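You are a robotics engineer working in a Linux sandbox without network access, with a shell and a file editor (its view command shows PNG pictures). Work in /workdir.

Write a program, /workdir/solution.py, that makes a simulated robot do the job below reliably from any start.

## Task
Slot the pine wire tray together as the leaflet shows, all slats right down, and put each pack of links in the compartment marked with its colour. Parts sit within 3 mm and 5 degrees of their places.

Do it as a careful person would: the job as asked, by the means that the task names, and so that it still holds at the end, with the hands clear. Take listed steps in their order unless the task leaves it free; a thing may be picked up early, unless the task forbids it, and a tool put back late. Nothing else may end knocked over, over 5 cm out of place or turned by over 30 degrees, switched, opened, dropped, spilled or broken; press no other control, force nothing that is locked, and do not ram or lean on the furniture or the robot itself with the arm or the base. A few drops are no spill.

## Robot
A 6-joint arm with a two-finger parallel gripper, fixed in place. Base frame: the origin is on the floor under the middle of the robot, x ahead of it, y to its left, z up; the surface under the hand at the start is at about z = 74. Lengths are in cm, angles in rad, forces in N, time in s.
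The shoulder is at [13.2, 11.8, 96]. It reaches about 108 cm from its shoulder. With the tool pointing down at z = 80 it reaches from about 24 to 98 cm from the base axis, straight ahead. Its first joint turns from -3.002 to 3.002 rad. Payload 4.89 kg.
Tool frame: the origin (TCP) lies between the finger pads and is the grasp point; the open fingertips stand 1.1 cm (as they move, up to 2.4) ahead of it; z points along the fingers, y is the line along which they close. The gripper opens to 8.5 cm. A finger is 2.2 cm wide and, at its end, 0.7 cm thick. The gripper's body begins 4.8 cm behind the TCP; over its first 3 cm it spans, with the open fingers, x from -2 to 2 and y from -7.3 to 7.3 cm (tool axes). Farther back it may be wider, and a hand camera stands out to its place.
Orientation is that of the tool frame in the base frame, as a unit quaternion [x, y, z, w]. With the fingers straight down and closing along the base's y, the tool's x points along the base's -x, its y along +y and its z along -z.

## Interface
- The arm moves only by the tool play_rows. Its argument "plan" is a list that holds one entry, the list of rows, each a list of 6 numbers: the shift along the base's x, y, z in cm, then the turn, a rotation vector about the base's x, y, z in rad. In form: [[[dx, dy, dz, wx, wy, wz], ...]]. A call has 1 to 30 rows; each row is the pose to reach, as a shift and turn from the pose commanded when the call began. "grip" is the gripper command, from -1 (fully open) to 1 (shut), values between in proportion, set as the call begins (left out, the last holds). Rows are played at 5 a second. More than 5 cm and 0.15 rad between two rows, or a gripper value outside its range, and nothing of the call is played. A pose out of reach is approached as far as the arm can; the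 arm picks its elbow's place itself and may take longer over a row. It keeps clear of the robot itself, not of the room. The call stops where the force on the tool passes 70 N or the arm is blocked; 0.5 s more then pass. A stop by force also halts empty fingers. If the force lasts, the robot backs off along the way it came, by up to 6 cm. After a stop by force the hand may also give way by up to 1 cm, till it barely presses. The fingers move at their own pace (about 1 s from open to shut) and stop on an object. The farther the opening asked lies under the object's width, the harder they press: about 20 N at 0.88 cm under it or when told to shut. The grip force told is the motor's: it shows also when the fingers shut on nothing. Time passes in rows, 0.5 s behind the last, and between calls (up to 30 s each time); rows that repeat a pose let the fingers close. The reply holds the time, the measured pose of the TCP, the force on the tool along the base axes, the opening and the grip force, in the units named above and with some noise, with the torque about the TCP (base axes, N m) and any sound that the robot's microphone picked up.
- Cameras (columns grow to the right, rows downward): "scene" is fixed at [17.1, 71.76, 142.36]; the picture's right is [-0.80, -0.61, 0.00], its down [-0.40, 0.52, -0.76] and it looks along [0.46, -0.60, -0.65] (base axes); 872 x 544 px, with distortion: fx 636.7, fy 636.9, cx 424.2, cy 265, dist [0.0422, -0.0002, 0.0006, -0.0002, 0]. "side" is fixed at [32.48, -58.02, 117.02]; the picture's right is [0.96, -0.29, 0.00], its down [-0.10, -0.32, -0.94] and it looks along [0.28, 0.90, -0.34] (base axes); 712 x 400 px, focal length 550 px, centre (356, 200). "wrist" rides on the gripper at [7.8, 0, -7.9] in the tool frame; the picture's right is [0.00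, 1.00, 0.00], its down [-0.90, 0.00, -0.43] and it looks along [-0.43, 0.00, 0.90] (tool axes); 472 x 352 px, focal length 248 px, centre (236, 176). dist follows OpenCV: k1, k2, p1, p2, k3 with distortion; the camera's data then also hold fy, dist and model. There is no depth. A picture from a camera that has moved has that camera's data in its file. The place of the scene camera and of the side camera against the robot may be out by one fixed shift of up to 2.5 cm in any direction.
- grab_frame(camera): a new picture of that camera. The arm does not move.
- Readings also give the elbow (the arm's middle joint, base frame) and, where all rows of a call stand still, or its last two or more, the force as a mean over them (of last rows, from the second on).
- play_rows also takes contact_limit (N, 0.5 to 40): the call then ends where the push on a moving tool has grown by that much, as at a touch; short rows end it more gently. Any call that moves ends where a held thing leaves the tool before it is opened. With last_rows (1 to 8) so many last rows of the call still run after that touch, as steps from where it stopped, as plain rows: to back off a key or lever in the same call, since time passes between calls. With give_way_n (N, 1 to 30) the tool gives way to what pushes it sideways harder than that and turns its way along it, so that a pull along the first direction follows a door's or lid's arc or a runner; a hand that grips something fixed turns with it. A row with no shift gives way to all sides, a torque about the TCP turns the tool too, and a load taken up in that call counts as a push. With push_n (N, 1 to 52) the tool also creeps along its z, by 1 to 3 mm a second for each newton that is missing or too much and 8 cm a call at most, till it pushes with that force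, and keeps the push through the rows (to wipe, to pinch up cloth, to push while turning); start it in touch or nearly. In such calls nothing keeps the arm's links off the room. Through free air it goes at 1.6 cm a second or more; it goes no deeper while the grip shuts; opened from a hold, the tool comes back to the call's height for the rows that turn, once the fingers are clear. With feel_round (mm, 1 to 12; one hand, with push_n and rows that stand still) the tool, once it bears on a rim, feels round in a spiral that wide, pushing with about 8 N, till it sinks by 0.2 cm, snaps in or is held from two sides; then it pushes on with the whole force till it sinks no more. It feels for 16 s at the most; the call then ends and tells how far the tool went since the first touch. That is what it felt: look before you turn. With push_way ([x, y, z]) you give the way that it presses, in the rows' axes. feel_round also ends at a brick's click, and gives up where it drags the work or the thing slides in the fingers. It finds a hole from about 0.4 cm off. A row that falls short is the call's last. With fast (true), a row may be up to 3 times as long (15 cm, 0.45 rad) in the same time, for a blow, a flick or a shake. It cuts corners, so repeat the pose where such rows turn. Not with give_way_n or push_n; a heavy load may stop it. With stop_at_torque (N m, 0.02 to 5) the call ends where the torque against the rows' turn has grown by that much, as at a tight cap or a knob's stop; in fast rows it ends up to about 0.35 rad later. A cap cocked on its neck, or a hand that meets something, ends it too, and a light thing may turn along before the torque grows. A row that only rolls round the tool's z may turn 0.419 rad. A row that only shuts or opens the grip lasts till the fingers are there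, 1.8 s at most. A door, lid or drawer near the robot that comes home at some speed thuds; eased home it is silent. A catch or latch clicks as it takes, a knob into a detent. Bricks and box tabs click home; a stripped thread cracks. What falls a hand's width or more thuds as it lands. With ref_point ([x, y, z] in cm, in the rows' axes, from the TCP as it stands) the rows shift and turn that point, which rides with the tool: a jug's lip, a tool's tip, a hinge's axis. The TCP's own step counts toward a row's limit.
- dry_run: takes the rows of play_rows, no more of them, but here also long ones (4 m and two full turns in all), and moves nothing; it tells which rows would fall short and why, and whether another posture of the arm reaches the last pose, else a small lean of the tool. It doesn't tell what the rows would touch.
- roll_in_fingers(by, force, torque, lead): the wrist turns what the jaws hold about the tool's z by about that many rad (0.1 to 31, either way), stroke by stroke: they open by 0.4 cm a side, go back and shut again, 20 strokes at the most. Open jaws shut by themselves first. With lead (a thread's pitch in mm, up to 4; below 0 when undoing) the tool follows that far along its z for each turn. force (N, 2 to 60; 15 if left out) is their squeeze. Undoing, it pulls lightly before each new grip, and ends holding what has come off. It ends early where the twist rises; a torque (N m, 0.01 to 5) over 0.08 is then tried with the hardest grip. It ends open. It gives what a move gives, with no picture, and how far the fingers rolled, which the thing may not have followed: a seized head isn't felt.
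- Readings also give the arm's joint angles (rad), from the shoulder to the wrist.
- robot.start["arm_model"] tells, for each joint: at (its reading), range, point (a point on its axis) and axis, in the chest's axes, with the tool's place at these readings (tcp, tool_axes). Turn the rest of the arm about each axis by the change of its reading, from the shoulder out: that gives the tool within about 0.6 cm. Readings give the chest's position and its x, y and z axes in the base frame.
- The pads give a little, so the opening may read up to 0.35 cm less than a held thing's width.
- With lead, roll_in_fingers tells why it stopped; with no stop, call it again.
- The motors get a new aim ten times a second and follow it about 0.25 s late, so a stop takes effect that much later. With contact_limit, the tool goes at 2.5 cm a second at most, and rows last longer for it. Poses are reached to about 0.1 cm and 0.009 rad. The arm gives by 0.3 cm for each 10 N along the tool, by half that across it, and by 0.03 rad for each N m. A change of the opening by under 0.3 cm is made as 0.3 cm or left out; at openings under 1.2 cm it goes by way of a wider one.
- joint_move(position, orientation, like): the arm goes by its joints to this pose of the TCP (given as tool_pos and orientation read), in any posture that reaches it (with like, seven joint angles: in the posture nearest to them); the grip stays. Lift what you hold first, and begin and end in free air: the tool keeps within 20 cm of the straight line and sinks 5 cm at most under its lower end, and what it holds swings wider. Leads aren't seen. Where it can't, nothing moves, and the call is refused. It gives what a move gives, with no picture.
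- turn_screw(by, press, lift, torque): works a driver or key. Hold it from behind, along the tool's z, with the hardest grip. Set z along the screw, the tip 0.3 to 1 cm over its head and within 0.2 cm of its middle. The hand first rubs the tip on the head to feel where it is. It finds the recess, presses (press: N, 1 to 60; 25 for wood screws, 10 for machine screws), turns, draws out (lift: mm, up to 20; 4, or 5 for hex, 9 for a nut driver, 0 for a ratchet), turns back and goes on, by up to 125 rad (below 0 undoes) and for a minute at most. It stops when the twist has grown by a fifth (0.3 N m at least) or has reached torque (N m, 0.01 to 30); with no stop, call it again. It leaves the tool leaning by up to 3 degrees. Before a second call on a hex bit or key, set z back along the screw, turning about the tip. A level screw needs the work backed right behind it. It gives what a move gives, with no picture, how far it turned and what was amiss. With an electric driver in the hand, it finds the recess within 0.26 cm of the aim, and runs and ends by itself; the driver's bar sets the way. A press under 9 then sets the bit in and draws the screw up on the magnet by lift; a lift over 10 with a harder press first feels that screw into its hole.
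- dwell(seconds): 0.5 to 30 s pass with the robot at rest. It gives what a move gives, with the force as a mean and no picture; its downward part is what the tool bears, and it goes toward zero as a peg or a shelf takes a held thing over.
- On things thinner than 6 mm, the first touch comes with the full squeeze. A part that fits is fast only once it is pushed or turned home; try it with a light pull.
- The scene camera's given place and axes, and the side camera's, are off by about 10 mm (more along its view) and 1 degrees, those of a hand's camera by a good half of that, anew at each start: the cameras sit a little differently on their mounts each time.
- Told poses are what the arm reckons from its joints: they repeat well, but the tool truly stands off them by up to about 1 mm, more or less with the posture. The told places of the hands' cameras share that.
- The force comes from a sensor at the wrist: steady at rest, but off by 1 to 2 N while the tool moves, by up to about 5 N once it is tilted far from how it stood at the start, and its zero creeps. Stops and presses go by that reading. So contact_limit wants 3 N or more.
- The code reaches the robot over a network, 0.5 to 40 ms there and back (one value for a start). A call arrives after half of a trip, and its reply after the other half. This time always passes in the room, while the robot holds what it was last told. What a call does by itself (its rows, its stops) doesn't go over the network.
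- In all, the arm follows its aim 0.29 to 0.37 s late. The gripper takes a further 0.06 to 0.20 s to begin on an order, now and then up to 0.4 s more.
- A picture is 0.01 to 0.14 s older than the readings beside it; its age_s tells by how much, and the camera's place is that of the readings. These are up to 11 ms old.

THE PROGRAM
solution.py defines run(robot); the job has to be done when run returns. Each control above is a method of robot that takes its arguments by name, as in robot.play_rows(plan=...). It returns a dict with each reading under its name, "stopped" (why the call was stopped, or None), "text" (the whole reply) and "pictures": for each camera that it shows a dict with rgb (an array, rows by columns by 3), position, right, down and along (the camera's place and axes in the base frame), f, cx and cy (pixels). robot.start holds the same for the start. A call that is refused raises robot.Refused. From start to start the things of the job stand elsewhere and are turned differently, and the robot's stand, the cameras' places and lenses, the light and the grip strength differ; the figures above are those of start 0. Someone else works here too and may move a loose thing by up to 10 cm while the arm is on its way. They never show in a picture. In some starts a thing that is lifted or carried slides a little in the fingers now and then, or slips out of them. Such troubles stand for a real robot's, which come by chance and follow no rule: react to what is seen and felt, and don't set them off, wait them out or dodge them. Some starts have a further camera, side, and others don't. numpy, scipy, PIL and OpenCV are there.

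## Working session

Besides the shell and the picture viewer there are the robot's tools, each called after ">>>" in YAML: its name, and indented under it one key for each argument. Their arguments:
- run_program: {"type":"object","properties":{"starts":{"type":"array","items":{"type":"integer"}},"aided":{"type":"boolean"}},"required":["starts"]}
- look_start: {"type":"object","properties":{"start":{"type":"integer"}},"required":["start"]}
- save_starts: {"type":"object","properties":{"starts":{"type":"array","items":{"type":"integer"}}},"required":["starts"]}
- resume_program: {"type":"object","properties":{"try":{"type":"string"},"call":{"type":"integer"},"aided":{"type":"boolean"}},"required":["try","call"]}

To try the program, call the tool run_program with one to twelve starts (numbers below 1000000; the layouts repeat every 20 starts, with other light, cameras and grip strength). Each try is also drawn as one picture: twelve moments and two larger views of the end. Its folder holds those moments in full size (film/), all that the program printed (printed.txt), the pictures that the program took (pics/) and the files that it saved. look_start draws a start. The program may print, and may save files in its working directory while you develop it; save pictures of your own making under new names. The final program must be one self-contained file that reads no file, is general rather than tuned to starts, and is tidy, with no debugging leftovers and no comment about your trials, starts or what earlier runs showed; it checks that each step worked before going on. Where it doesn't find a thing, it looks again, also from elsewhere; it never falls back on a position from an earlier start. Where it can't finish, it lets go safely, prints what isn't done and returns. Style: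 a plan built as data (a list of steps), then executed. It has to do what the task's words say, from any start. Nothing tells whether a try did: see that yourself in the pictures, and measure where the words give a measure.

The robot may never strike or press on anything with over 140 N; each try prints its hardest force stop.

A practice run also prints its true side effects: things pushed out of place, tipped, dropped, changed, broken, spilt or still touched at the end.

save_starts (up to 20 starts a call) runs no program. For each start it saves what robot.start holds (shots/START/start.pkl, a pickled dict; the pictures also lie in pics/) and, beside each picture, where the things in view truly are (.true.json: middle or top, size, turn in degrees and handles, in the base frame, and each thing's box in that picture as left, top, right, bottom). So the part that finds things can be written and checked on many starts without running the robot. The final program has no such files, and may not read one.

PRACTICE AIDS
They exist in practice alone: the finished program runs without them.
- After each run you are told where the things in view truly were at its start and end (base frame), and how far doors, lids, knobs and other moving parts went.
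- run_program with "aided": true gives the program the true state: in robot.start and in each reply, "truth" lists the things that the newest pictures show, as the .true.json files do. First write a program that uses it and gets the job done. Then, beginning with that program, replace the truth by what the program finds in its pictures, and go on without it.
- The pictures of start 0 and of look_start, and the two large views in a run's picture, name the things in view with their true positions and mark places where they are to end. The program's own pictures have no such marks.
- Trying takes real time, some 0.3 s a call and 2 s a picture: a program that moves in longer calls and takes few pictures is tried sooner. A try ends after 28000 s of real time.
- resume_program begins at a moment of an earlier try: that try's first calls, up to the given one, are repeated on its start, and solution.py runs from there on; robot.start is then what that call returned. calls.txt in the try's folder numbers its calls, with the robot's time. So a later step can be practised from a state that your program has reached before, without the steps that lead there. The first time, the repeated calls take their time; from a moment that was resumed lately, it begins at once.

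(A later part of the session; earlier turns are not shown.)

```bash
cd /workdir && sed -n 1,330p src/g_job.py
```

```text
# ---------------------------------------------------------------------------------- the work

# held: the thing's pose in the hand; width: its size between the pads; opening: of the open fingers;
# rest: its pose over a point of the board when it is put down there.
Grasp = namedtuple('Grasp', 'size held width opening rest')
# A grasp as chosen for a thing: how awkward it is, the hand's pose, and the seat as it is then turned.
Choice = namedtuple('Choice', 'strain grasp hand seat')
LEANS = np.array([0, -5, 5, -10, 10, -15, 15, -20, 20]) * DEG
EASY, TIGHT = 0.15, 0.6                 # the most strain of a good grasp, and of one still worth trying
SCOOP_TILT = 45 * DEG


def face_grasp(kind, hand, opening):
    return Grasp(kind.size, inv(hand), SLAT_THICKNESS, opening, pose(z=kind.size[2] / 2))


def face_grasps(kind, places, openings):
    """Grasps of a slat by its faces, the handiest first; leaning the hand adds reach."""
    return [face_grasp(kind, pose(along, 0, kind.size[2] / 2 - 0.9, pitch=lean), opening)
            for lean in LEANS for along in places for opening in openings]


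def edge_grasps(kind, places):
    """Grasps of a slat that lies flat, either way up, by its long edges."""
    width = kind.size[2]
    return [Grasp(kind.size, inv(pose(along, roll=roll) @ pose(z=tip_depth(width) - depth)), width, width + gap,
                  pose(z=SLAT_THICKNESS / 2, roll=-roll))
            for depth in (0.8, 0.25) for gap in (1.4, 0.7) for along in places for roll in (-90 * DEG, 90 * DEG)]


def pack_grasp(hand, width, opening):
    return Grasp(PACK, inv(hand), width, opening, pose(z=PACK_HEIGHT / 2))


def pack_side_grasps():
    return [pack_grasp(pose(along, pitch=lean) @ pose(z=2.05), PACK_WIDTH, opening)
            for lean in LEANS[:7] for along in (0, -0.8, 0.8) for opening in (3.6, 3.1)]


def pack_end_grasps():
    return [pack_grasp(pose(z=tip_depth(PACK_LENGTH) + tips, yaw=90 * DEG), PACK_LENGTH, opening)
            for tips in (-0.6, 0.1, 0.5) for opening in (7.0, 6.4)]


def pack_sweeps():
    """Ways to get one finger behind a pack's shoulder, so that closing draws the pack away from there."""
    return [pack_grasp(pose(along, 0.75 + 0.58 * depth, PACK_HEIGHT / 2 - depth, roll=roll * DEG)
                       @ pose(0, -opening / 2, tip_depth(opening)), 2.0, opening)
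            for opening in (6.5, 4.1) for depth in (0.7, 0.4, 0.15) for roll in (0, 12) for along in (0, -2, 2)]


def upended_grasps():
    """Grasps of a pack that stands on end; it is put down leaning, so that it lies down."""
    return [Grasp(UPENDED_PACK, inv(pose(z=PACK_LENGTH / 2 + tip_depth(PACK_WIDTH) - depth, yaw=yaw)), 2.5, opening,
                  pose(z=PACK_LENGTH / 2, pitch=40 * DEG) @ pose(yaw=-yaw))
            for depth in (1.5, 0.6) for opening in (4.4, 3.6) for yaw in np.arange(0, 180, 30) * DEG]


class Handler:
    """Takes things up, carries them and puts them down."""

    def __init__(self, robot):
        self.arm = Arm(robot)
        self.bench = Bench(robot, self.arm)
        self.load = None                # the grasp of what the hand holds

    def strain(self, hand, opening, solids, wanted):
        """0 for a pose of the hand that is in easy reach and clear by wanted cm; else how bad it is."""
        if not self.arm.can_take(hand):
            return np.inf
        points = carried(hand, hand_points(opening))
        room = np.min([solid.distance(points) for solid in solids], 0)
        overreach = max(self.arm.stretch(raised(hand, 5)) - MOST_STRETCH, 0)
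        return max(wanted - room.min(), 0) + 0.1 * (room < -0.1).sum() + 20 * overreach

    def choose_grasp(self, where, grasps, seat=None):
        """The best way to take a thing, and then to put it on a seat in the tray, either way round."""
        solids, tray = self.bench.ground() + self.bench.things(), self.bench.tray_solids()
        choices = []
        for rank, grasp in enumerate(grasps):
            for hand in (where @ inv(grasp.held), where @ HALF_TURN @ inv(grasp.held)):
                taking = self.strain(hand, grasp.opening, solids, 0.25) + 0.05 * rank / len(grasps)
                for goal in [None] if seat is None else [seat, seat @ HALF_TURN]:
                    end = hand if goal is None else self.bench.tray @ goal @ inv(grasp.held)
                    putting = 0 if goal is None else self.strain(raised(end, 1), grasp.opening, tray, 0.1)
                    turning = abs(coords(hand)[3]) + abs(coords(end)[3] - coords(hand)[3])
                    choices.append(Choice(taking + putting + 0.0005 * turning, grasp, hand, goal))
        return min(choices, key=lambda choice: choice.strain)

    def approach(self, choice):
        if choice.strain > TIGHT:
            raise Setback('there is no room for the fingers')
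        near = choice.hand @ pose(z=4.5)
        self.bench.travel(near, grip=grip_for(choice.grasp.opening))
        self.arm.move(near, pace=2.0, rest=2)

    def pick(self, choice):
        """Go in over a thing as far as there is room, close the fingers on it and lift it a little."""
        arm, grasp = self.arm, choice.grasp
        swing = tip_depth(grasp.width) - tip_depth(grasp.opening)
        arm.move(choice.hand @ pose(z=0.7), pace=1.0, contact_limit=6)
        depth = arm.lower(0.7 + swing, 4) - choice.hand[2, 3]
        if swing > 0.15:
            arm.move(raised(arm.aim, swing))
        self.close_on(grasp._replace(held=raised(grasp.held, -depth - swing * (swing > 0.15))))
        arm.move(raised(arm.aim, 3), pace=1.0)

    def close_on(self, grasp):
        self.arm.grip(0)
        if not -0.45 < self.arm.opening - grasp.width < 0.25:
            self.release(grasp.opening)
            raise Setback('the fingers did not close on it as they should')
        self.load = grasp

    @property
    def holding(self):
        return self.load is not None and self.arm.opening > self.load.width / 2

    def check_hold(self):
        if not self.holding:
            raise Setback('it slipped out of the fingers')

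    def carry_over(self, place):
        """Carry the load gently till it hangs over a place; the hand's pose that would put it there.

        It goes high enough to clear everything even if it slides down to the fingertips.
        """
        held, size = self.load.held, self.load.size
        hand = place @ inv(held)
        depths = np.array([at[2, 3] - carried(at @ held, corners(size))[:, 2] for at in (self.arm.aim, hand)])
        self.bench.travel(hand, max(depths.max(), tip_depth(0) + np.ptp(depths[1]) - 1.2), pace=1.2)
        self.check_hold()
        return hand

    def release(self, opening):
        """Open the fingers and draw them up off what they held."""
        self.arm.grip(opening)
        self.load = None
        self.arm.move(self.arm.aim @ pose(z=4.5), pace=1.5)

    def sweep(self, choice):
        """Go down beside a thing by touch and close the fingers, only to shift it."""
        self.approach(choice)
        self.arm.move(raised(choice.hand, 1.2), pace=1.0, contact_limit=6)
        self.arm.lower(1.2, 3, pace=0.15)
        self.arm.grip(choice.grasp.width)
        self.release(3.4)

    def free_place(self):
        """The nearest patch of the board with room for the load and the hand."""
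        grasp, board, things = self.load, self.bench.board, self.bench.things()
        body = np.concatenate([solid_points(grasp.size, 1), carried(inv(grasp.held), hand_points(grasp.opening)[::7])])
        places = []
        for x, y, yaw in product(spread(-12, 12, 2), spread(-32, 32, 2), np.arange(4) * 90 * DEG):
            place = board @ pose(x, y, yaw=yaw) @ grasp.rest
            hand = place @ inv(grasp.held)
            on_board = box(board, (*BOARD[:2], 20)).distance(carried(place, corners(grasp.size))).max() < -1
            if on_board and self.arm.can_take(hand) and self.arm.stretch(raised(hand, 5)) < MOST_STRETCH:
                room = min(clearance(carried(place, body), things), clearance(place[:3, 3], things) - grasp.size[1] / 2 - 1.2)
                places.append((min(room, 2) - 0.01 * norm((hand - self.arm.aim)[:2, 3]), place))
        return max(places, key=lambda option: option[0])[1]

    def set_down(self, place=None):
        """Put the load down by touch, on a free patch unless a place is given; the place."""
        place = self.free_place() if place is None else place
        hand = self.carry_over(place)
        self.arm.move(raised(hand, 2.5), pace=1.5, contact_limit=6)
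        self.arm.lower(3.5, 6)
        self.release(self.load.opening)
        return place

    def set_down_here(self):
        self.arm.lower(self.arm.aim[2, 3] - self.bench.board[2, 3], 5, pace=0.5)
        self.release(self.load.opening)

    def recover(self):
        """Get back to an empty hand above everything."""
        for let_go in (self.set_down, self.set_down_here):
            if self.holding:
                with suppress(Setback):
                    let_go()
        self.load = None
        with suppress(Setback):
            self.bench.rise()


class Job(Handler):
    """The steps of the plan.  Each one checks its result and raises Setback if it is not right."""

    def feel_height(self, depth, force):
        """Lower the shut fingers till they push with a force, and lift them again; the tips' height."""
        start = self.arm.aim
        self.arm.lower(depth, force)
        height = carried(self.arm.hand, hand_points(0))[:, 2].min()
        self.arm.move(start)
        return height

    def find_kit(self):
        bench = self.bench
        bench.find_plate()
        over = pose(*bench.tray[:3, 3]) @ pose(-3.8, 0, tip_depth(0) + 3)
        bench.travel(over, grip=grip_for(0))
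        self.arm.move(over, contact_limit=6)
        height = self.feel_height(5, 4)
        if height < bench.tray[2, 3] - 1.8:
            raise Setback('the floor plate was not felt where it was seen')
        bench.tray = at_height(bench.tray, height)
        bench.calibrate_camera()
        bench.survey()

    def scoop_hands(self, kind, edge):
        """The hand's poses that lift the top edge of a slat which lies out over an edge of the board.

        The edge's frame has y pointing outward.  The slat turns about its bottom edge till it lies
        on the lower finger.
        """
        height = kind.size[2]
        in_hand = inv(pose(0, 1.1, 0.55 - tip_depth(2.2)))
        return [edge @ pose(0, height * np.cos(tilt) - height / 2 - 0.9, height * np.sin(tilt), roll=-SCOOP_TILT) @ in_hand
                for tilt in np.linspace(0, SCOOP_TILT, 12)]

    def lay_over_edge(self, kind):
        """Lay a slat held by its edges so that its top edge juts out from the board; that edge's frame."""
        bench, grasp = self.bench, self.load
        edges = ([pose(-BOARD[0] / 2, y, yaw=90 * DEG) for y in spread(-28, 28, 2)]
                 + [pose(x, BOARD[1] / 2) for x in spread(-8, 2, 2)])
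        flat = pose(0, -0.9, SLAT_THICKNESS / 2, roll=-90 * DEG)
        flat = flat if grasp.held[2, 1] < 0 else flat @ HALF_TURN
        body, things = solid_points(kind.size, 0.5), bench.things()

        def awkward(edge):
            hands = self.scoop_hands(kind, edge)
            return (max(1 - clearance(carried(edge @ flat, body), things), 0)
                    + self.strain(edge @ flat @ inv(grasp.held), grasp.opening, things, 0.5)
                    + sum(self.strain(hand, 2.2, things, 0.5) for hand in (hands[0], hands[-1]))
                    + 0.1 * abs(self.arm.stretch(hands[0]) - 0.6))

        edge = min((bench.board @ edge for edge in edges), key=awkward)
        place = self.set_down(edge @ flat)
        return edge, place

    def scoop(self, kind, edge):
        """Get a finger under the jutting top edge of a flat slat, tilt it up and take it by its faces."""
        arm, hands = self.arm, self.scoop_hands(kind, edge)
        outside = edge @ pose(0, 2, 0.6) @ inv(edge) @ hands[0]
        self.bench.travel(outside, grip=grip_for(2.2))
        arm.move(outside, pace=1.0, contact_limit=6)
        arm.move(raised(outside, -0.6), pace=0.3, contact_limit=6)
        arm.move(hands[0], pace=0.3, contact_limit=6)
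        arm.play(hands)
        self.close_on(face_grasp(kind, pose(z=kind.size[2] / 2 - 0.55 + tip_depth(SLAT_THICKNESS)), 1.8))

    def stand_up(self, kind, rough):
        """Take a stray slat and stand it on the board."""
        bench = self.bench
        places = sorted(spread(-6, 6, 2), key=abs)
        where = bench.locate_stray(kind, rough)
        choice = self.choose_grasp(where, face_grasps(kind, places, (3.0, 1.8)) + edge_grasps(kind, places))
        self.approach(choice)
        self.pick(choice)
        if choice.grasp.width > SLAT_THICKNESS:
            edge, place = self.lay_over_edge(kind)
            where = bench.locate_stray(kind, place)
            if abs((inv(place) @ where)[2, 3]) > 0.5 or where[:3, 2] @ place[:3, 2] < 0.9:
                bench.strays.append(Slat(kind, where))
                return
            self.scoop(kind, edge)
        self.set_down()
        bench.survey()

    def over_seat(self, seat):
        """Look at the tray under the load; the hand's pose that puts the load on a seat."""
        self.check_hold()
        view = self.bench.snap()
        view.blockers.append(box(self.arm.hand @ self.load.held, self.load.size).grown(0.2))
        self.bench.track_tray([view])
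        return self.bench.tray @ seat @ inv(self.load.held)

    def gauge_slat(self, kind, seat):
        """Touch the held slat down beside its slot, which tells how deep it hangs in the fingers."""
        beside = raised(self.over_seat(pose(-1, -1) @ seat), kind.travel)
        self.arm.move(raised(beside, 3), pace=1.5, contact_limit=6)
        slid = self.arm.lower(3.8, 6, pace=0.3) - beside[2, 3]
        self.load = self.load._replace(held=inv(beside) @ raised(beside @ self.load.held, -slid))
        self.arm.move(raised(self.arm.aim, 0.5))
        if slid > kind.most_slide:
            raise Setback(f'the {kind.name} has slid in the fingers')

    def slot_slat(self, kind, seat):
        arm, bench = self.arm, self.bench
        for _ in range(6):
            if bench.strays:
                self.stand_up(*bench.strays.pop())
        choice = self.choose_grasp(bench.locate_slat(kind), face_grasps(kind, kind.grips, [1.8]), seat)
        self.approach(choice)
        self.pick(choice)
        self.carry_over(bench.tray @ pose(-1, -1) @ choice.seat)
        self.gauge_slat(kind, choice.seat)
        home = self.over_seat(choice.seat)
        arm.move(raised(home, kind.travel + 0.4), pace=1.0, rest=2)
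        height = arm.lower(kind.travel + 0.7, 8, pace=0.3)
        for radius in (0.12, 0.25, 0.38):
            if height > home[2, 3] + 0.25:
                height = arm.stir(radius, 8)
        self.check_hold()
        if height > home[2, 3] + 0.25:
            raise Setback(f'the {kind.name} did not go into its slot')
        self.release(1.6)
        arm.grip(0)
        if all(abs(self.feel_height(3.5, force) - bench.tray[2, 3] - WALL_HEIGHT) > 0.15 for force in (15, 30)):
            raise Setback(f'the {kind.name} is not right down')
        bench.seated.append(Slat(kind, seat))

    def pack_in_place(self, colour, seat):
        """Look straight into a compartment: whether its pack lies on its dot."""
        bench = self.bench
        view, = bench.look_at(bench.tray @ seat, 11, [(7, 0)])
        bench.track_tray([view])
        where, agreeing = fit_pack([view], colour, bench.tray @ seat, LYING, bench.tray_solids())
        if agreeing < 0.4:
            return False
        bench.packs[colour] = where
        off = coords(inv(bench.tray @ seat) @ where)
        return norm(off[:2]) < 0.24 and abs(off[3]) < 4 * DEG

    def lay_down(self):
        """Take a pack that stands on end, if one still does, and lay it on the board."""
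        if self.bench.upended:
            choice = self.choose_grasp(self.bench.upended.pop(), upended_grasps())
            self.approach(choice)
```

```bash
cd /workdir && sed -n 331,800p src/g_job.py
```

```text
            self.pick(choice)
            self.set_down()
            self.bench.survey()

    def take_pack(self, colour, seat):
        """Pick a pack up; its seat as it is now turned.  None if it was only brought to a handier place."""
        bench = self.bench
        where = bench.locate_pack(colour)
        choice = self.choose_grasp(where, pack_side_grasps(), seat)
        if choice.strain > EASY and not bench.over_tray(where):
            choice = self.choose_grasp(where, pack_end_grasps() + pack_side_grasps())
        if choice.strain > TIGHT:
            self.sweep(self.choose_grasp(where, pack_sweeps()))
            bench.packs[colour] = where
            return None
        self.approach(choice)
        now, agreeing = fit_pack([bench.snap()], colour, where, LYING, bench.tray_solids())
        if agreeing < 0.15 or norm((now - where)[:3, 3]) > 0.4:
            raise Setback(f'the {colour} pack has moved')
        self.pick(choice)
        lay_flat = where[2, 3] < bench.rest_height(where) + 0.1 and self.arm.opening > PACK_WIDTH - 0.15
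        if choice.seat is None or not lay_flat:
            bench.packs[colour] = self.set_down()
            return None
        return choice.seat

    def stock_pack(self, seat):
        arm, bench, colour = self.arm, self.bench, self.bench.colour_at(seat)
        for _ in range(len(bench.upended)):
            self.lay_down()
        for _ in range(5):
            turned_seat = self.take_pack(colour, seat)
            if turned_seat is None:
                continue
            self.carry_over(bench.tray @ turned_seat)
            home = self.over_seat(turned_seat)
            arm.move(raised(home, WALL_HEIGHT + 0.8), pace=1.0)
            if arm.lower(WALL_HEIGHT + 1, 4, pace=0.4) > home[2, 3] + 1:
                raise Setback(f'the {colour} pack did not go into its compartment')
            self.release(3.05)
            bench.packs[colour] = bench.tray @ seat
            if self.pack_in_place(colour, seat):
                return
        raise Setback(f'the {colour} pack does not lie on its dot')

    def check_pack(self, seat):
        if not self.pack_in_place(self.bench.colour_at(seat), seat):
            self.stock_pack(seat)

    def stand_clear(self):
        x, y, z = self.bench.tray[:3, 3]
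        self.bench.travel(pose(x - 15, y, z + 24), grip=grip_for(FULLY_OPEN))


# ---------------------------------------------------------------------------------- the plan

# A step is essential if the later ones make no sense without it.
Step = namedtuple('Step', 'what action arguments essential')
ATTEMPTS = 5


def build_plan():
    """The leaflet's order: long slats, end slats, inner slats and packs; then a last look at each pack."""
    long_seats = {name: pose(x, 0, WALL_HEIGHT - LONG.size[2] / 2, 90 * DEG)
                  for name, x in (('far', 7.6), ('middle', 0.0), ('near', -7.6))}
    short_seats = {name: pose(0, y, WALL_HEIGHT - SHORT.size[2] / 2)
                   for name, y in (('left end', 11.4), ('right end', -11.4), ('left inner', 3.8), ('right inner', -3.8))}
    pack_seats = {f'{row} {column}': pose(x, y, PACK_HEIGHT / 2, 90 * DEG)
                  for row, x in (('far', 3.8), ('near', -3.8))
                  for column, y in (('left', 7.6), ('middle', 0.0), ('right', -7.6))}
    return [Step('find the kit', Job.find_kit, (), True),
            *(Step(f'slot in the {name} {kind.name}', Job.slot_slat, (kind, seat), True)
              for kind, seats in ((LONG, long_seats), (SHORT, short_seats)) for name, seat in seats.items()),
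            *(Step(f'put its pack in the {name} compartment', action, (seat,), False)
              for action in (Job.stock_pack, Job.check_pack) for name, seat in pack_seats.items()),
            Step('stand clear', Job.stand_clear, (), False)]


def carry_out(job, step):
    """Try a step till it works, looking the bench over after each setback; whether it did."""
    for attempt in range(ATTEMPTS):
        try:
            if attempt and job.bench.holders:
                job.bench.survey()
            step.action(job, *step.arguments)
            return True
        except Setback as setback:
            print(f'{step.what}: {setback}')
            job.recover()
    return False


def run(robot):
    job, plan = Job(robot), build_plan()
    done = {step.what: False for step in plan}
    for step in plan:
        done[step.what] = carry_out(job, step)
        if step.essential and not done[step.what]:
            break
    if all(done.values()):
        print('The tray is slotted together and stocked.')
    else:
        print('Not done:', '; '.join(what for what in done if not done[what]))
```

```bash
cd /workdir && cat src/c_view.py src/d_find.py
```

```text
# --------------------------------------------------------------------------------- pictures

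FLAT = (0.5, 0.5, 0, 0.03, 0, 0)        # slack of a thing that can only slide on a level top


class View:
    """A picture with its camera.  mount corrects the told camera pose; blockers hide things."""

    def __init__(self, picture, mount=np.eye(4), gains=1.0, blockers=()):
        self.rgb = np.asarray(picture['rgb'], np.float32)
        self.focal = np.array([picture['f'], picture.get('fy', picture['f'])])
        self.centre = np.array([picture['cx'], picture['cy']]) - 0.5
        self.bulge = picture.get('dist', [0.0])[0]
        self.told = pose(*picture['position'])
        axes = np.transpose([picture['right'], picture['down'], picture['along']])
        self.told[:3, :3] = Rotation.from_matrix(axes).as_matrix()
        self.camera = self.told @ mount
        self.gains = np.float32(gains)
        self.blockers = list(blockers)

    @cached_property
    def pale(self):
        """High on pine and white, low on the mat and on strong colours."""
        return self.rgb.min(2)

    @cached_property
    def hsv(self):
        return cv2.split(cv2.cvtColor(cv2.GaussianBlur(self.rgb * self.gains, (0, 0), 0.8), cv2.COLOR_RGB2HSV))

    def project(self, points, camera=None):
        local = carried(inv(self.camera if camera is None else camera), points)
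        flat = local[..., :2] / np.maximum(local[..., 2:], 1e-3)
        flat *= 1 + self.bulge * np.minimum((flat ** 2).sum(-1, keepdims=True), 1)
        return flat * self.focal + self.centre

    def on_level(self, z):
        """The point at a height that each pixel shows (for a lens without distortion)."""
        pixels = np.stack(np.meshgrid(*map(np.arange, self.rgb.shape[1::-1])), -1)
        rays = np.dstack([(pixels - self.centre) / self.focal, np.ones(pixels.shape[:2])]) @ self.camera[:3, :3].T
        return self.camera[:3, 3] + rays * (z - self.camera[2, 3]) / np.minimum(rays[..., 2:], -0.01)

    def sees(self, points, solids=()):
        pixels = self.project(points)
        seen = ((pixels > 3) & (pixels < np.array(self.rgb.shape[1::-1]) - 4)).all(-1)
        for solid in self.blockers + list(solids):
            seen[seen] = ~solid.hides(self.camera[:3, 3], points[seen])
        return seen

    def read(self, image, points):
        """The values of an image of this view where the points show."""
        pixels = self.project(points)
        return map_coordinates(image, [pixels[..., 1], pixels[..., 0]], float, order=1, mode='nearest')

    def match(self, edges, where, reach, solids):
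        """Look within reach pixels for a model's edges: model points, pixels, normals, count."""
        edges = edges[self.sees(carried(where, edges[:, 0]), solids)]
        points, outward = edges[:, 0], edges[:, 1]
        pixels = self.project(carried(where, points))
        along = self.project(carried(where, points + 0.01 * np.cross(outward, (0, 0, 1)))) - pixels
        normals = unit(along[:, ::-1] * (1, -1))
        steps = np.arange(-reach - 1, reach + 1.01, 0.25)
        line = pixels[:, None] + steps[:, None] * normals[:, None]
        values = map_coordinates(self.pale, [line[..., 1], line[..., 0]], order=3, mode='nearest')
        fall = -4 * gaussian_filter1d(values ** 3, 2.5, axis=1, order=1, mode='nearest')
        before, here, after = fall[:, :-2], fall[:, 1:-1], fall[:, 2:]
        contrast = here / (3 * np.maximum(values[:, 1:-1], 20) ** 2)
        peaks = np.where((here >= before) & (here > after) & (contrast > 3), here, 0)
        best = np.arange(len(points)), peaks.argmax(1)
        shift = steps[1:-1][best[1]] + 0.125 * ((before - after) / (before - 2 * here + after - 1e-9))[best]
        found = peaks[best] > 0
        return Match(self, points[found], (pixels + shift[:, None] * normals)[found], normals[found], len(points))


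class Match(namedtuple('Match', 'view points pixels normals sought')):
    """Model points and the places across their edges at which a view shows them."""

    def misses(self, where, camera=None):
        return ((self.view.project(carried(where, self.points), camera) - self.pixels) * self.normals).sum(1)


def outline(x_low, x_high, width, z, gap=0.5):
    """Edge samples (point, direction from light to dark) round a light, level rectangle."""
    edges = [((x, side * width / 2, z), (0, side, 0))
             for side in (-1, 1) for x in spread(x_low + 0.2, x_high - 0.2, gap)]
    edges += [((x, y, z), (side, 0, 0)) for side, x in ((-1, x_low), (1, x_high))
              for y in spread(0.15 - width / 2, width / 2 - 0.15, min(gap, width / 8))]
    return np.array(edges)


def plate_edges():
    rays = [np.array([np.cos(a), np.sin(a), 0]) for a in np.arange(0, 360, 12) * DEG]
    dots = [(np.r_[dot, 0] + DOT_RADIUS * ray, -ray) for dot in DOTS for ray in rays]
    return np.concatenate([outline(-PLATE[0] / 2, PLATE[0] / 2, PLATE[1], 0), dots])


def slat_edges(kind):
    """The outline of a slat's top, between its notches."""
    length, thickness, height = kind.size
    cuts = [n + side * NOTCH_MOUTH / 2 for n in kind.notches for side in (-1, 1) if kind.notch_side > 0]
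    cuts = [-length / 2] + cuts + [length / 2]
    return np.concatenate([outline(low, high, thickness, height / 2) for low, high in zip(cuts[::2], cuts[1::2])])


def adjust(where, slack, misses, scale):
    """The pose near where with the least misses; slack tells how free each of its coords is."""
    slack = np.array(slack, float)
    free = np.diag(slack)[slack > 0]
    best = least_squares(lambda d: np.r_[misses(where @ pose(*(d @ free))), scale * d],
                         np.zeros(len(free)), loss='cauchy', f_scale=scale, max_nfev=30)
    return where @ pose(*(best.x @ free))


def fit_edges(views, edges, where, slack, reaches=(6, 3, 2), solids=()):
    """Fit a model to the pictures: its pose, and the share of its visible edges that agree."""
    for reach in reaches:
        matches = [view.match(edges, where, reach, solids) for view in views]
        where = adjust(where, slack, lambda at: np.concatenate([m.misses(at) for m in matches]), reach / 5)
    agreeing = sum((abs(m.misses(where)) < 1).sum() for m in matches)
    return where, agreeing / max(sum(m.sought for m in matches), 20)


def level_grid(middle, radius, per_cm):
    """Points of a level square round a point; x runs along the columns and y along the rows."""
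    steps = np.arange(-round(radius * per_cm), round(radius * per_cm) + 1) / per_cm
    return np.stack([*np.meshgrid(steps, steps), np.zeros((len(steps),) * 2)], -1) + middle


def shifted(plan, offset, per_cm):
    """What a plan view holds at an offset (x, y) from each of its points."""
    shift = np.float32([[1, 0, -offset[0] * per_cm], [0, 1, -offset[1] * per_cm]])
    return cv2.warpAffine(plan, shift, plan.shape[::-1])


# ---------------------------------------------------------------- finding the plate and board

def spot_plate(view, middle, radius):
    """The rough pose of the plate near a point, known by its five dark dots, or None."""
    per_cm = 4
    grid = level_grid(middle, radius + 12, per_cm)
    plan = cv2.GaussianBlur(view.read(view.pale, grid) * view.sees(grid), (0, 0), 1)
    ways = [np.array([np.cos(a), np.sin(a)]) for a in np.arange(30, 360, 60) * DEG]
    pine = np.min([shifted(plan, (DOT_RADIUS + 0.8) * way, per_cm) for way in ways], 0)
    dot = np.max([shifted(plan, (DOT_RADIUS - 0.9) * way, per_cm) for way in ways], 0)
    dotted = cv2.GaussianBlur(np.maximum((pine - dot) / (pine + 20), 0), (0, 0), 2)
    spots = grid[(dotted == cv2.dilate(dotted, np.ones((15, 15)))) & (dotted > 0.12)] @ (1, 1j, 0)
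    marks = np.array(DOTS) @ (1, 1j)
    least, found = 1.0, None
    for first, last in product(spots, spots):
        turn = (last - first) / (marks[2] - marks[0])
        centre = first - turn * marks[0]
        miss = np.sort(abs(centre + turn * marks[:, None] - spots).min(1))[4]
        if abs(abs(turn) - 1) < 0.17 and miss < least:
            eye = view.camera[:3, 3]
            place = eye + ((centre.real, centre.imag, middle[2]) - eye) / abs(turn)
            least, found = miss, pose(*place, np.angle(turn ** 2) / 2)
    return found


def calibrate(views, plate):
    """The camera's true mount and the plate's pose, from its height and views from all round."""
    matches = []
    for view in views:
        own = spot_plate(view, plate[:3, 3], 6)
        own, agreeing = fit_edges([view], plate_edges(), plate if own is None else own,
                                  (2, 2, 2, 0.03, 0.03, 0.03), (20, 12, 6, 3) if own is None else (8, 3))
        if agreeing > 0.6:
            matches.append(view.match(plate_edges(), own, 2, ()))
    if len(matches) < len(views) - 1:
        return None

    def misses(guess):
        mount, where = pose(*guess[:6]), plate @ pose(*guess[6:8], yaw=guess[8])
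        return np.concatenate([m.misses(where, m.view.told @ mount) for m in matches])

    guess = np.zeros(9)
    for scale in (3, 0.4):
        guess = least_squares(misses, guess, loss='cauchy', f_scale=scale, x_scale='jac').x
    if np.quantile(abs(misses(guess)), 0.85) > 1:
        return None
    return pose(*guess[:6]), plate @ pose(*guess[6:8], yaw=guess[8])


def read_dots(view, plate):
    """The place on the plate of the dot of each colour."""
    hue, saturation, value = view.hsv
    likeness = {colour: saturation * np.cos((hue - HUES[colour][0]) * DEG) for colour in HUES if colour != 'band'}
    dots = {}
    for colour, image in {**likeness, 'black': -value, 'white': value}.items():
        dots[colour] = max((dot for dot in DOTS if dot not in dots.values()),
                           key=lambda dot: view.read(image, carried(plate, level_grid((*dot, 0), 1, 2))).mean())
    return dots


def white_balance(view, plate):
    """Gains for red, green and blue that take the cast out of the slate-grey mat by the plate."""
    mat = carried(plate, list(product((-12, -11, 11, 12), spread(-14, 14, 0.3), [-PLATE[2]])))
    gains = (0.96, 1.0, 1.04) / np.median([view.read(channel, mat) for channel in cv2.split(view.rgb)], 1)
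    return np.clip(gains / gains[1], 0.8, 1.25)


def plan_view(views, grid, image_of):
    """The mean of what the views show on a level grid; NaN where none of them sees it."""
    weights = [view.sees(grid) / norm(grid - view.camera[:3, 3], axis=-1) ** 2 for view in views]
    total = sum(weight * view.read(image_of(view), grid) for weight, view in zip(weights, views))
    return np.float32(total / np.where(sum(weights) > 0, sum(weights), np.nan))


def seek_edges(views, edges, near):
    """The rough pose, slid or turned some way from a given one, in which a model's edges show best."""
    per_cm, reach, extent = 4, 12, 17
    bins = np.arange(-extent * per_cm - 0.5, extent * per_cm + 1) / per_cm
    yaws = np.arange(-45, 46, 1) * DEG
    scores = np.zeros((len(yaws), *level_grid(0, reach, per_cm).shape[:2]))
    for z in np.unique(edges[:, 0, 2].round(2)):
        grid = carried(near, level_grid((0, 0, z), reach + extent, per_cm))
        slopes = np.gradient(plan_view(views, grid, lambda view: np.log(view.pale + 20)))[::-1]
        for yaw, score in zip(yaws, scores):
            points, outward = carried(pose(yaw=yaw), edges[abs(edges[:, 0, 2] - z) < 0.01]).swapaxes(0, 1)
            for slope, weights in zip(slopes, outward.T):
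                kernel = np.histogram2d(points[:, 1], points[:, 0], bins, weights=weights)[0]
                score -= cv2.matchTemplate(np.nan_to_num(np.tanh(12 * slope)), np.float32(kernel), cv2.TM_CCORR)
    turn, row, column = np.unravel_index(scores.argmax(), scores.shape)
    return near @ pose(*level_grid(0, reach, per_cm)[row, column], yaws[turn])


def find_board(views, plate):
    """The pose of the kit's board, known by the thin wooden line round its mat, or None."""
    per_cm, radius = 5, 52
    level = raised(plate, -PLATE[2])
    steps = np.arange(-radius * per_cm, radius * per_cm + 1) / per_cm
    plan = plan_view(views, carried(level, level_grid(0, radius, per_cm)), lambda view: np.log(view.rgb[..., 0] + 20))
    best, found = 0.5, None
    for yaw in np.arange(-15, 15.1, 0.25) * DEG:
        turned = turned_plan(plan, yaw)
        scores, middle = [], []
        for image, size in ((turned, BOARD[0]), (turned.T, BOARD[1])):
            line = image - np.maximum(np.roll(image, 3, 1), np.roll(image, -3, 1))
            share = (line > 0.05).sum(0) / np.clip(np.isfinite(line).sum(0), 100, per_cm * (sum(BOARD[:2]) - size))
            both = np.sqrt(np.interp(steps - size / 2, steps, share, 0, 0) * np.interp(steps + size / 2, steps, share, 0, 0))
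            scores.append(both.max())
            middle.append(steps[both.argmax()])
        if np.mean(scores) > best:
            best, found = np.mean(scores), level @ pose(*middle, yaw=yaw)
    return found


# ---------------------------------------------------------------------------- finding slats

def turned_plan(plan, yaw):
    """A plan view in a frame that is turned by yaw about its middle."""
    middle = (len(plan) - 1) / 2
    turn = cv2.getRotationMatrix2D((middle, middle), yaw / DEG, 1)
    return cv2.warpAffine(plan, turn, plan.shape, borderValue=np.nan)


def light_rectangles(views, middle, radius, length, width, count):
    """Poses of the likeliest light rectangles of a size in the level plane through a point."""
    per_cm = 5
    grid = level_grid(middle, radius, per_cm)
    plan = plan_view(views, grid, lambda view: np.log(view.pale + 20))
    guesses = []
    for yaw in np.arange(-90, 90, 1) * DEG:
        turned = turned_plan(plan, yaw)
        scores = 0
        for offset, window, weight in (((0, width / 2), (length, 0), 0.7), ((length / 2, 0), (0, width), 0.3)):
            offset, window = np.array(offset), [int(w * per_cm) | 1 for w in window]
            fall = np.nan_to_num(shifted(turned, -0.25 * unit(offset), per_cm) - shifted(turned, 0.25 * unit(offset), per_cm))
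            scores += weight * np.minimum(*(shifted(cv2.blur(np.tanh(4 * side * fall), window), side * offset, per_cm)
                                            for side in (-1, 1)))
        peaks = (scores == cv2.dilate(scores, np.ones((11, 41)))) & (scores > 0.2)
        guesses += [(score, pose(*middle, yaw) @ pose(*(place - middle))) for score, place in zip(scores[peaks], grid[peaks])]
    found = []
    for _, guess in sorted(guesses, key=lambda g: -g[0]):
        if len(found) < count and not any(box(other, (length, 3, 1)).distance(guess[:3, 3]) < 0 for other in found):
            found.append(guess)
    return found


def find_standing_slats(views, kind, ground, radius, solids):
    """The poses of the slats of a kind that stand level with a point and near it, the surest first."""
    length, thickness, height = kind.size
    foot = [(along, 0, 0.5 - height / 2) for along in spread(-length / 2, length / 2, 0.5)]
    found = []
    for top in light_rectangles(views, np.add(ground, (0, 0, height)), radius, length, thickness, 14):
        where, agreeing = fit_edges(views, slat_edges(kind), raised(top, -height / 2), FLAT, (3, 2), solids)
        if agreeing > 0.75 and clearance(carried(where, foot), solids) > 0:
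            found.append((agreeing, where))
    return [where for _, where in sorted(found, key=lambda fit: -fit[0])]


def stray_pine(view, tray, dots, solids):
    """Per pixel: 1 on pine that no known thing explains, 0 where nothing can be told, below 0 off pine."""
    hue, saturation, value = view.hsv
    glare = (view.rgb.max(2) > 245) & (saturation < 0.2)
    pine = np.uint8(glare | (abs(hue - 52) < 24) & (saturation < 0.5) & (value * (saturation - 0.03) > 6))
    red, near = view.rgb[..., 0], np.ones((5, 5))
    pine &= cv2.erode(pine, near) | (2 * red > cv2.erode(red, near) + cv2.dilate(red, near))
    floor = carried(inv(tray), view.on_level(tray[2, 3]))[..., :2]
    dotted = np.any([norm(floor - dot, axis=-1) < DOT_RADIUS - 0.25 for dot in dots], 0)
    table = view.on_level(tray[2, 3] - 3)
    plain = view.sees(table, [solid.grown(0.25) for solid in solids[1:]])
    plain &= dotted | view.sees(table, [solids[0].grown(0.25)])
    return np.float32(np.where(pine, plain, -1.5) * view.sees(table))


class SlatSearch:
    """Seeks the pose, any way up, in which a slat covers the most stray pine in some views."""

    def __init__(self, kind, views, evidence, solids, region):
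        self.views, self.evidence, self.solids, self.region = views, evidence, solids, region
        self.chance = np.random.default_rng(0)
        self.size = np.array(kind.size)
        body = (Halton(3, scramble=False).random(1500) - 0.5) * self.size
        notched = abs(body[:, :1] - kind.notches).min(1) < SLAT_THICKNESS / 2
        self.body = body[~(notched & (body[:, 2] * kind.notch_side > 0))]

    def cover(self, guesses, blur):
        """For rows of coords: the area of stray pine that each covers, less what sinks into solids."""
        turns = Rotation.from_euler('ZYX', guesses[:, 3:]).as_matrix()
        points = self.body[:int(60 / blur)] @ turns.transpose(0, 2, 1) + guesses[:, None, :3]
        total = sum(100 * np.minimum(solid.distance(points[:, :40]), 0).mean(1) for solid in self.solids)
        for view, image in zip(self.views, self.evidence):
            image = np.pad(cv2.GaussianBlur(image, (0, 0), 7 * blur)[1:-1, 1:-1], 1)
            facing = abs(unit(view.camera[:3, 3] - guesses[:, None, :3]) @ turns)[:, 0]
            total += facing @ (self.size.prod() / self.size) * view.read(image, points).mean(1) / len(self.views)
        return total - 20 * np.maximum(self.region.distance(guesses[:, :3]), 0)

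    def improve(self, guesses, first_blur):
        """Keep the best guesses and vary them, ever more finely; the best cover and its pose."""
        for blur in np.geomspace(first_blur, 0.07, 14):
            scores = self.cover(guesses, blur)
            best = guesses[np.argsort(-scores)[:int(100 * blur)]]
            changes = self.chance.normal(size=(int(1200 * blur), 6)) * blur * (1, 1, 1, 0.08, 0.08, 0.3)
            guesses = np.r_[best, self.chance.choice(best, len(changes)) + changes]
        return scores.max(), pose(*best[0])

    def best(self):
        """The best pose within the region, or None if no slat shows there."""
        halves = self.region.halves
        spots = carried(self.region.pose, self.chance.uniform(-halves, halves, (int(50 * halves.prod()), 3)))
        support = sum(view.read(image, spots) for view, image in zip(self.views, self.evidence))
        spots = spots[np.argsort(-support)[:900]]
        found = []
        for roll in np.array([0, 0, 45, 90, -45, -90]) * DEG:
            yaw, along = self.chance.uniform(-0.5, 0.5, (2, 3000)) * [[np.pi], [self.size[0]]]
            x, y, z = self.chance.choice(spots, 3000).T
            guesses = np.broadcast_arrays(x + along * np.cos(yaw), y + along * np.sin(yaw), z, yaw, 0, roll)
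            found.append(self.improve(np.transpose(guesses), 0.7))
        where = max(found, key=lambda result: result[0])[1]
        ways_up = [way for way in (where, where @ pose(roll=np.pi)) if way[2, 2] > -0.8]
        cover, where = max((self.improve(coords(way)[None], 0.2) for way in ways_up), key=lambda result: result[0])
        return where if cover > 2 else None
```

```bash
cd /workdir && cat src/e_pack.py src/f_bench.py
```

```text
# ---------------------------------------------------------------------------- finding packs

# Hue and its tolerance in degrees, and least saturation.  'band' is a pack's paper and its copper.
HUES = {'band': (20, 11.5, 0.21), 'red': (-8, 16, 0.45), 'yellow': (53, 10, 0.58),
        'green': (155, 25, 0.34), 'blue': (205, 20, 0.42)}
BAND_HALF, SLEEVE_HALF = 0.7, 2.55      # along a pack: band, then coloured sleeves, then copper
LYING = (1, 1, 0, 0.3, 0, 0)            # slack of a pack that lies on a known top


def soft(value, width):
    return np.clip(0.5 + value / width, 0, 1)


def tint(view, colour):
    """How surely each pixel has a colour.  Black and white are judged against nearby bands."""
    hue, saturation, value = view.hsv
    if colour in HUES:
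        middle, tolerance, least = HUES[colour]
        sure = (soft(tolerance - abs((hue - middle + 180) % 360 - 180), 6)
                * soft(saturation - least, 0.1) * soft(value * saturation - 13, 10))
    else:
        band = cv2.erode(tint(view, 'band'), np.ones((5, 5))) + 1e-4
        lightness = value * cv2.blur(band, (121, 121)) / cv2.blur(band * value + 1e-4, (121, 121))
        sure = (soft(0.38 - lightness, 0.16) if colour == 'black' else
                soft(lightness - 1.0, 0.3) * soft(0.15 - saturation, 0.08))
    if colour == 'band':
        return sure
    return cv2.morphologyEx(sure, cv2.MORPH_CLOSE, np.ones((5, 5)))     # over glints and gaps


def spot_pack(view, colour, middle, radius):
    """The rough pose of a pack, taken to lie level with a point and near it, or None; and its score."""
    per_cm = 4
    grid = level_grid(np.add(middle, (0, 0, 0.9)), radius + 3, per_cm)
    seen = view.sees(grid)
    band, sleeve = (cv2.GaussianBlur(view.read(tint(view, name), grid) * seen, (0, 0), 1) for name in ('band', colour))
    copper = np.minimum(4 * cv2.dilate(band, np.ones((3, 3))), 1)
    parts = [(band, 0), (sleeve, -1.5), (sleeve, 1.5)] + (colour == 'black') * [(copper, -2.75), (copper, 2.75)]
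    best, found = 0.35, None
    for yaw in np.arange(-90, 90, 10) * DEG:
        turn = pose(yaw=yaw)[:2, :2]
        shares = [np.mean([shifted(plan, turn @ (x, y), per_cm) for y in (-0.8, 0, 0.8)], 0) for plan, x in parts]
        scores = 0.8 * np.min(shares, 0) + 0.2 * np.mean(shares, 0)
        if scores.max() > best:
            best, found = scores.max(), raised(pose(*grid.reshape(-1, 3)[scores.argmax()], yaw), -0.9)
    return found, best


def pack_face(view, where, blur, solids):
    """Points over a pack and just round it as a view sees it, and their due band and sleeve tints."""
    towards = unit(carried(inv(where), view.camera[:3, 3])[1:])
    across = np.array([towards[1], -towards[0]])
    corners = PACK_WIDTH / 2 * np.array([(np.cos(a), np.sin(a)) for a in np.arange(6) * 60 * DEG])
    edge = corners[np.argmax(corners @ across)]
    front = corners[corners @ (-edge[1], edge[0]) > -0.01]
    front = front[np.argsort(front @ across)]
    x, side = (a.ravel() for a in np.meshgrid(spread(-2.8, 2.8, 0.15), spread(-1.7, 1.7, 0.15)))
    height = np.interp(side, front @ across, front @ towards)
    points = np.c_[x, np.outer(side, across) + np.outer(height, towards)]
    inside = soft(edge @ across - abs(side), 3 * blur)
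    sleeved = soft(SLEEVE_HALF - abs(x), 3 * blur) - soft(BAND_HALF - abs(x), 3 * blur)
    seen = view.sees(carried(where, points), solids)
    return points[seen], ((inside * (1 - sleeved))[seen], (inside * sleeved)[seen])


def fit_pack(views, colour, where, slack, solids=()):
    """Fit a pack to the pictures: its pose, and how well its least agreeing part agrees (0 to 1)."""
    tints = [(tint(view, 'band'), tint(view, colour)) for view in views]
    for blur in (0.3, 0.12):
        parts = []
        for view, images in zip(views, tints):
            pixels = blur * view.focal[0] / norm((where - view.camera)[:3, 3])
            points, dues = pack_face(view, where, blur, solids)
            parts += [(view, cv2.GaussianBlur(image, (0, 0), pixels), weight, points, due)
                      for image, weight, due in zip(images, (1, 0.5), dues)]
        where = adjust(where, slack, lambda at: np.concatenate(
            [weight * (view.read(image, carried(at, points)) - due) for view, image, weight, points, due in parts]), 0.4)
    return where, min(view.read(image, carried(where, points[due > 0.9])).sum() / max((due > 0.9).sum(), 25)
                      for view, image, _, points, due in parts)


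def find_pack(views, colour, middle, radius, solids):
    """The pose of a pack that two views both show near a point, or None."""
    rough = [spot_pack(view, colour, middle, radius)[0] for view in views]
    if any(guess is None for guess in rough):
        return None
    eyes = np.array([view.camera[:3, 3] for view in views])
    rays = unit(np.array(rough)[:, :3, 3] - eyes)
    ranges = np.linalg.lstsq(np.c_[rays[0], -rays[1]], eyes[1] - eyes[0], rcond=None)[0]
    where = pose(*(eyes + ranges[:, None] * rays).mean(0), coords(rough[-1])[3])
    where, agreeing = fit_pack(views, colour, where, (1, 1, 1, 0.3, 0, 0), solids)
    return where if agreeing > 0.45 else None


def find_upended_packs(views, floor, radius):
    """The middles of the packs that stand on end near a point, known by the lattice of their links' ends."""
    per_cm = 12
    grid = level_grid(np.add(floor, (0, 0, PACK_LENGTH)), radius, per_cm)
    waves = [np.exp(2j * np.pi * grid @ (np.cos(a), np.sin(a), 0) / LINK_ROWS) for a in np.arange(0, 180, 10) * DEG]
    scores = 0
    for view in views:
        plan = np.log(view.read(view.rgb[..., 0], grid) + 30)
        grain = np.tanh(25 * (plan - gaussian_filter(plan, 1.3))) * view.sees(grid)
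        strengths = np.array([abs(gaussian_filter(grain * wave, per_cm / 2)) for wave in waves])
        scores = np.maximum(scores, strengths.reshape(3, -1, *plan.shape).min(0).max(0))
    peaks = (scores == cv2.dilate(scores, np.ones((41, 41)))) & (scores > 0.12)
    return [raised(pose(*top), -PACK_LENGTH / 2) for top in grid[peaks]]


# ------------------------------------------------------------------------ the bench, as seen

Slat = namedtuple('Slat', 'kind pose')


class Bench:
    """What is known of where everything stands, and the looking that keeps it true."""

    def __init__(self, robot, arm):
        self.robot, self.arm = robot, arm
        self.mount, self.gains = np.eye(4), 1.0
        self.tray = pose(z=TABLE_HEIGHT + BOARD[2] + PLATE[2])
        self.board = None
        self.dots = {}
        self.holders = []
        self.standing = []              # slats that stand upright on the board
        self.strays = []                # slats that have come to rest in any other way
        self.seated = []                # slats in the tray, in the tray's frame
        self.packs = {}
        self.upended = []               # packs that stand on end

    def ground(self):
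        """The board and the table."""
        return [box(raised(self.board, -BOARD[2] / 2), BOARD), box(raised(self.board, -BOARD[2] - 5), (300, 300, 10))]

    def tray_solids(self):
        """The plate and then the seated slats."""
        plate = box(raised(self.tray, -PLATE[2] / 2), PLATE)
        return [plate] + [box(self.tray @ seat, kind.size) for kind, seat in self.seated]

    def woodwork(self):
        return self.tray_solids() + self.holders + [box(at, kind.size) for kind, at in self.standing + self.strays]

    def things(self):
        return (self.woodwork() + [pack_solid(where) for where in self.packs.values()]
                + [box(where, UPENDED_PACK) for where in self.upended])

    def missing(self, kind):
        return kind.count - sum(slat.kind == kind for slat in self.standing + self.strays + self.seated)

    def colour_at(self, seat):
        return min(self.dots, key=lambda colour: norm(self.dots[colour] - seat[:2, 3]))

    def over_tray(self, where):
        return self.tray_solids()[0].lies_under(where)

    def rise(self, hang=4.5):
        """Lift the hand till what hangs under its TCP clears everything; the height needed."""
        height = max(self.tray[2, 3] + WALL_HEIGHT, *(solid.top for solid in self.woodwork())) + hang + 1.5
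        if self.arm.aim[2, 3] < height - 0.1:
            self.arm.move(self.arm.within_reach(at_height(self.arm.aim, height)), pace=2.0)
        return height

    def travel(self, hand, hang=4.5, **how):
        """Take the hand over everything to a pose, or to a safe height above it."""
        height = max(hand[2, 3], self.rise(hang))
        self.arm.move(self.arm.within_reach(at_height(hand, height)), rest=2, **how)

    def snap(self):
        picture = self.robot.grab_frame(camera='wrist')['pictures']['wrist']
        return View(picture, self.mount, self.gains, hand_blockers(self.arm.hand, self.arm.opening))

    def look(self, hand):
        self.travel(hand, pace=4.0, grip=grip_for(FULLY_OPEN))
        return self.snap()

    def look_round(self, height, places):
        """Views with the hand at some places round the middle of the tray."""
        return [self.look(pose(*self.tray[:3, 3]) @ pose(*place, height)) for place in places]

    def look_at(self, where, height, places):
        """Views along a thing's length, with the hand over it and at places ahead and aside."""
        x, y, z, yaw = coords(where)[:4]
        rows = [[pose(x, y, z, yaw + turn) @ pose(*place, height) for place in places]
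                for turn in (-np.pi, 0, np.pi) if abs(yaw + turn) < 110 * DEG]
        hands = min(rows, key=lambda row: max(map(self.arm.stretch, row)))
        farthest = max(hands, key=self.arm.stretch)
        return [self.look(self.arm.within_reach(farthest) @ inv(farthest) @ hand) for hand in hands]

    def wide_views(self):
        """Views in which to seek the plate: the fixed cameras first, then from here and there."""
        for y in (None, 0, 30, -30, 55):
            if y is not None:
                yield self.look(pose(52, y, TABLE_HEIGHT + 38))
            for camera in self.robot.start['pictures']:
                if camera != 'wrist':
                    yield View(self.robot.grab_frame(camera=camera)['pictures'][camera])

    def find_plate(self):
        for view in self.wide_views():
            rough = spot_plate(view, (60, 0, self.tray[2, 3]), 70)
            if rough is not None:
                x, y, z = *rough[:2, 3], self.tray[2, 3]
                near = spot_plate(self.look(pose(x - 5, y, z + 24)), (x, y, z), 15)
                if near is not None:
                    self.tray = near
                    return
        raise Setback('the floor plate was not found')

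    def calibrate_camera(self):
        middle = self.tray[:3, 3]
        views = [self.look(pose(*middle, yaw * DEG) @ pose(ahead, 0, height))
                 for yaw, ahead, height in ((0, 2, 12), (-90, 1, 19), (90, 2, 12), (90, 1, 20), (0, -3, 24))]
        result = calibrate(views, self.tray)
        if result is None:
            raise Setback('the views of the floor plate do not agree')
        self.mount, self.tray = result
        views[-1].camera = views[-1].told @ self.mount
        self.gains = white_balance(views[-1], self.tray)
        self.dots = read_dots(views[-1], self.tray)

    def tray_edges(self):
        edges = [plate_edges()]
        for kind, seat in self.seated:
            top = slat_edges(kind)
            edges.append(np.stack([carried(seat, top[:, 0]), top[:, 1] @ seat[:3, :3].T], 1))
        return np.concatenate(edges)

    def track_tray(self, views):
        """Follow the tray, which lies loose on the board."""
        fits = [fit_edges(views, self.tray_edges(), self.tray, FLAT, reaches, self.things())
                for reaches in ((5, 2), (24, 12, 6, 3, 2))]
        where, agreeing = max(fits, key=lambda fit: fit[1])
        if agreeing < 0.35:
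            raise Setback('the tray is not where it was')
        self.tray = where

    def survey(self):
        """Look the whole board over and note the tray, every loose slat and every pack."""
        self.rise(hang=12)
        views = self.look_round(24, ((4, 4), (-3, -4), (-6, -24), (-18, -17), (-18, 0), (-18, 17), (-6, 24)))
        if self.board is None:
            self.board = find_board(views, self.tray)
            if self.board is None:
                raise Setback('the board was not found')
        self.standing, self.strays, self.packs, self.upended = [], [], {}, []
        self.tray = seek_edges(views[:2], self.tray_edges(), self.tray)
        self.track_tray(views[:2])
        self.note_slats(views)
        self.note_packs(views)

    def note_slats(self, views):
        for kind in (LONG, SHORT):
            known = self.tray_solids() + [box(where, other.size).grown(0.8) for other, where in self.standing]
            found = find_standing_slats(views, kind, self.board[:3, 3], 42, known) if self.missing(kind) else []
            self.standing += [Slat(kind, where) for where in found[:self.missing(kind)]]
        self.holders = self.holders or [box(where @ pose(along, 0, (HOLDER[2] - kind.size[2]) / 2), HOLDER)
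                                        for kind, where in self.standing for along in kind.holders]
        for kind in (LONG, SHORT):
            for _ in range(self.missing(kind)):
                where = self.find_stray(views, kind, box(raised(self.board, 5), (BOARD[0], BOARD[1] + 10, 12)))
                if where is not None:
                    self.strays.append(Slat(kind, where))

    def note_packs(self, views):
        measured = 0
        for colour in self.dots:
            sightings = [spot_pack(view, colour, raised(self.board, PACK_HEIGHT / 2)[:3, 3], 42) for view in views]
            ranked = np.argsort([-score for _, score in sightings])[:2]
            rough = sightings[ranked[0]][0]
            if rough is not None:
                measured += self.note_pack([views[k] for k in ranked], colour, rough, 8)
        if measured < len(self.dots) and len(self.seated) == LONG.count + SHORT.count:
            views = self.look_round(14, ((-1, 9), (11, 9), (11, 0), (-1, 0), (-1, -9), (11, -9)))
            self.upended = find_upended_packs(views, self.tray[:3, 3], 16)

    def find_stray(self, views, kind, region):
        dots = [dot for colour, dot in self.dots.items() if colour != 'white']
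        evidence = [stray_pine(view, self.tray, dots, self.woodwork()) for view in views]
        return SlatSearch(kind, views, evidence, self.ground() + self.woodwork(), region).best()

    def locate_stray(self, kind, rough):
        """The pose of a stray slat, from a closer look all round it."""
        views = self.look_at(rough, 20, ((-5, -9), (6, -9), (0, 0), (6, 9), (-5, 9)))
        where = self.find_stray(views, kind, box(rough, kind.size).grown(3))
        if where is None:
            raise Setback(f'the {kind.name} is not where it was')
        return where

    def locate_slat(self, kind):
        """Take the standing slat of a kind that is nearest to the tray off the list; its exact pose."""
        self.standing.sort(key=lambda slat: (slat.kind != kind, norm((slat.pose - self.tray)[:2, 3])))
        if not self.standing or self.standing[0].kind != kind:
            raise Setback(f'no {kind.name} was found')
        rough = self.standing.pop(0).pose
        views = self.look_at(rough, 11, [(0, 0)])
        where, agreeing = fit_edges(views, slat_edges(kind), rough, FLAT, solids=self.things())
        if agreeing < 0.6:
            raise Setback(f'the {kind.name} is not where it was')
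        return where

    def measure_pack(self, views, colour, rough, radius):
        """The pose of a pack near a place, or None; on the top under it, unless it is clearly higher."""
        where = find_pack(views, colour, rough[:3, 3], radius, self.tray_solids())
        if where is not None and where[2, 3] < self.rest_height(where) + 0.18:
            where = at_height(where, self.rest_height(where))
            where, _ = fit_pack(views, colour, where, LYING, self.tray_solids())
        return where

    def rest_height(self, where):
        """The height of the middle of a pack that lies flat at a place."""
        tops = [solid.top for solid in self.tray_solids()[:1] + self.ground() if solid.lies_under(where)]
        return max(tops) + PACK_HEIGHT / 2

    def note_pack(self, views, colour, rough, radius):
        """Note a pack's pose; whether the views gave it exactly."""
        exact = self.measure_pack(views, colour, rough, radius)
        self.packs[colour] = rough if exact is None else exact
        return exact is not None

    def locate_pack(self, colour):
        """Take a pack off the list; its exact pose.  Its neighbours are measured with it."""
        if colour not in self.packs:
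            raise Setback(f'the {colour} pack was not found')
        rough = self.packs.pop(colour)
        aside = 2.5 if self.over_tray(rough) else 5
        views = self.look_at(rough, 12, ((6, -aside), (6, aside)))
        where = self.measure_pack(views, colour, rough, 12)
        if where is None or norm((where - rough)[:2, 3]) > 3.5:
            raise Setback(f'the {colour} pack is not where it was')
        for other, near in self.packs.items():
            if norm((near - where)[:2, 3]) < 10 and not self.over_tray(near):
                self.note_pack(views, other, near, 12)
        return where
```

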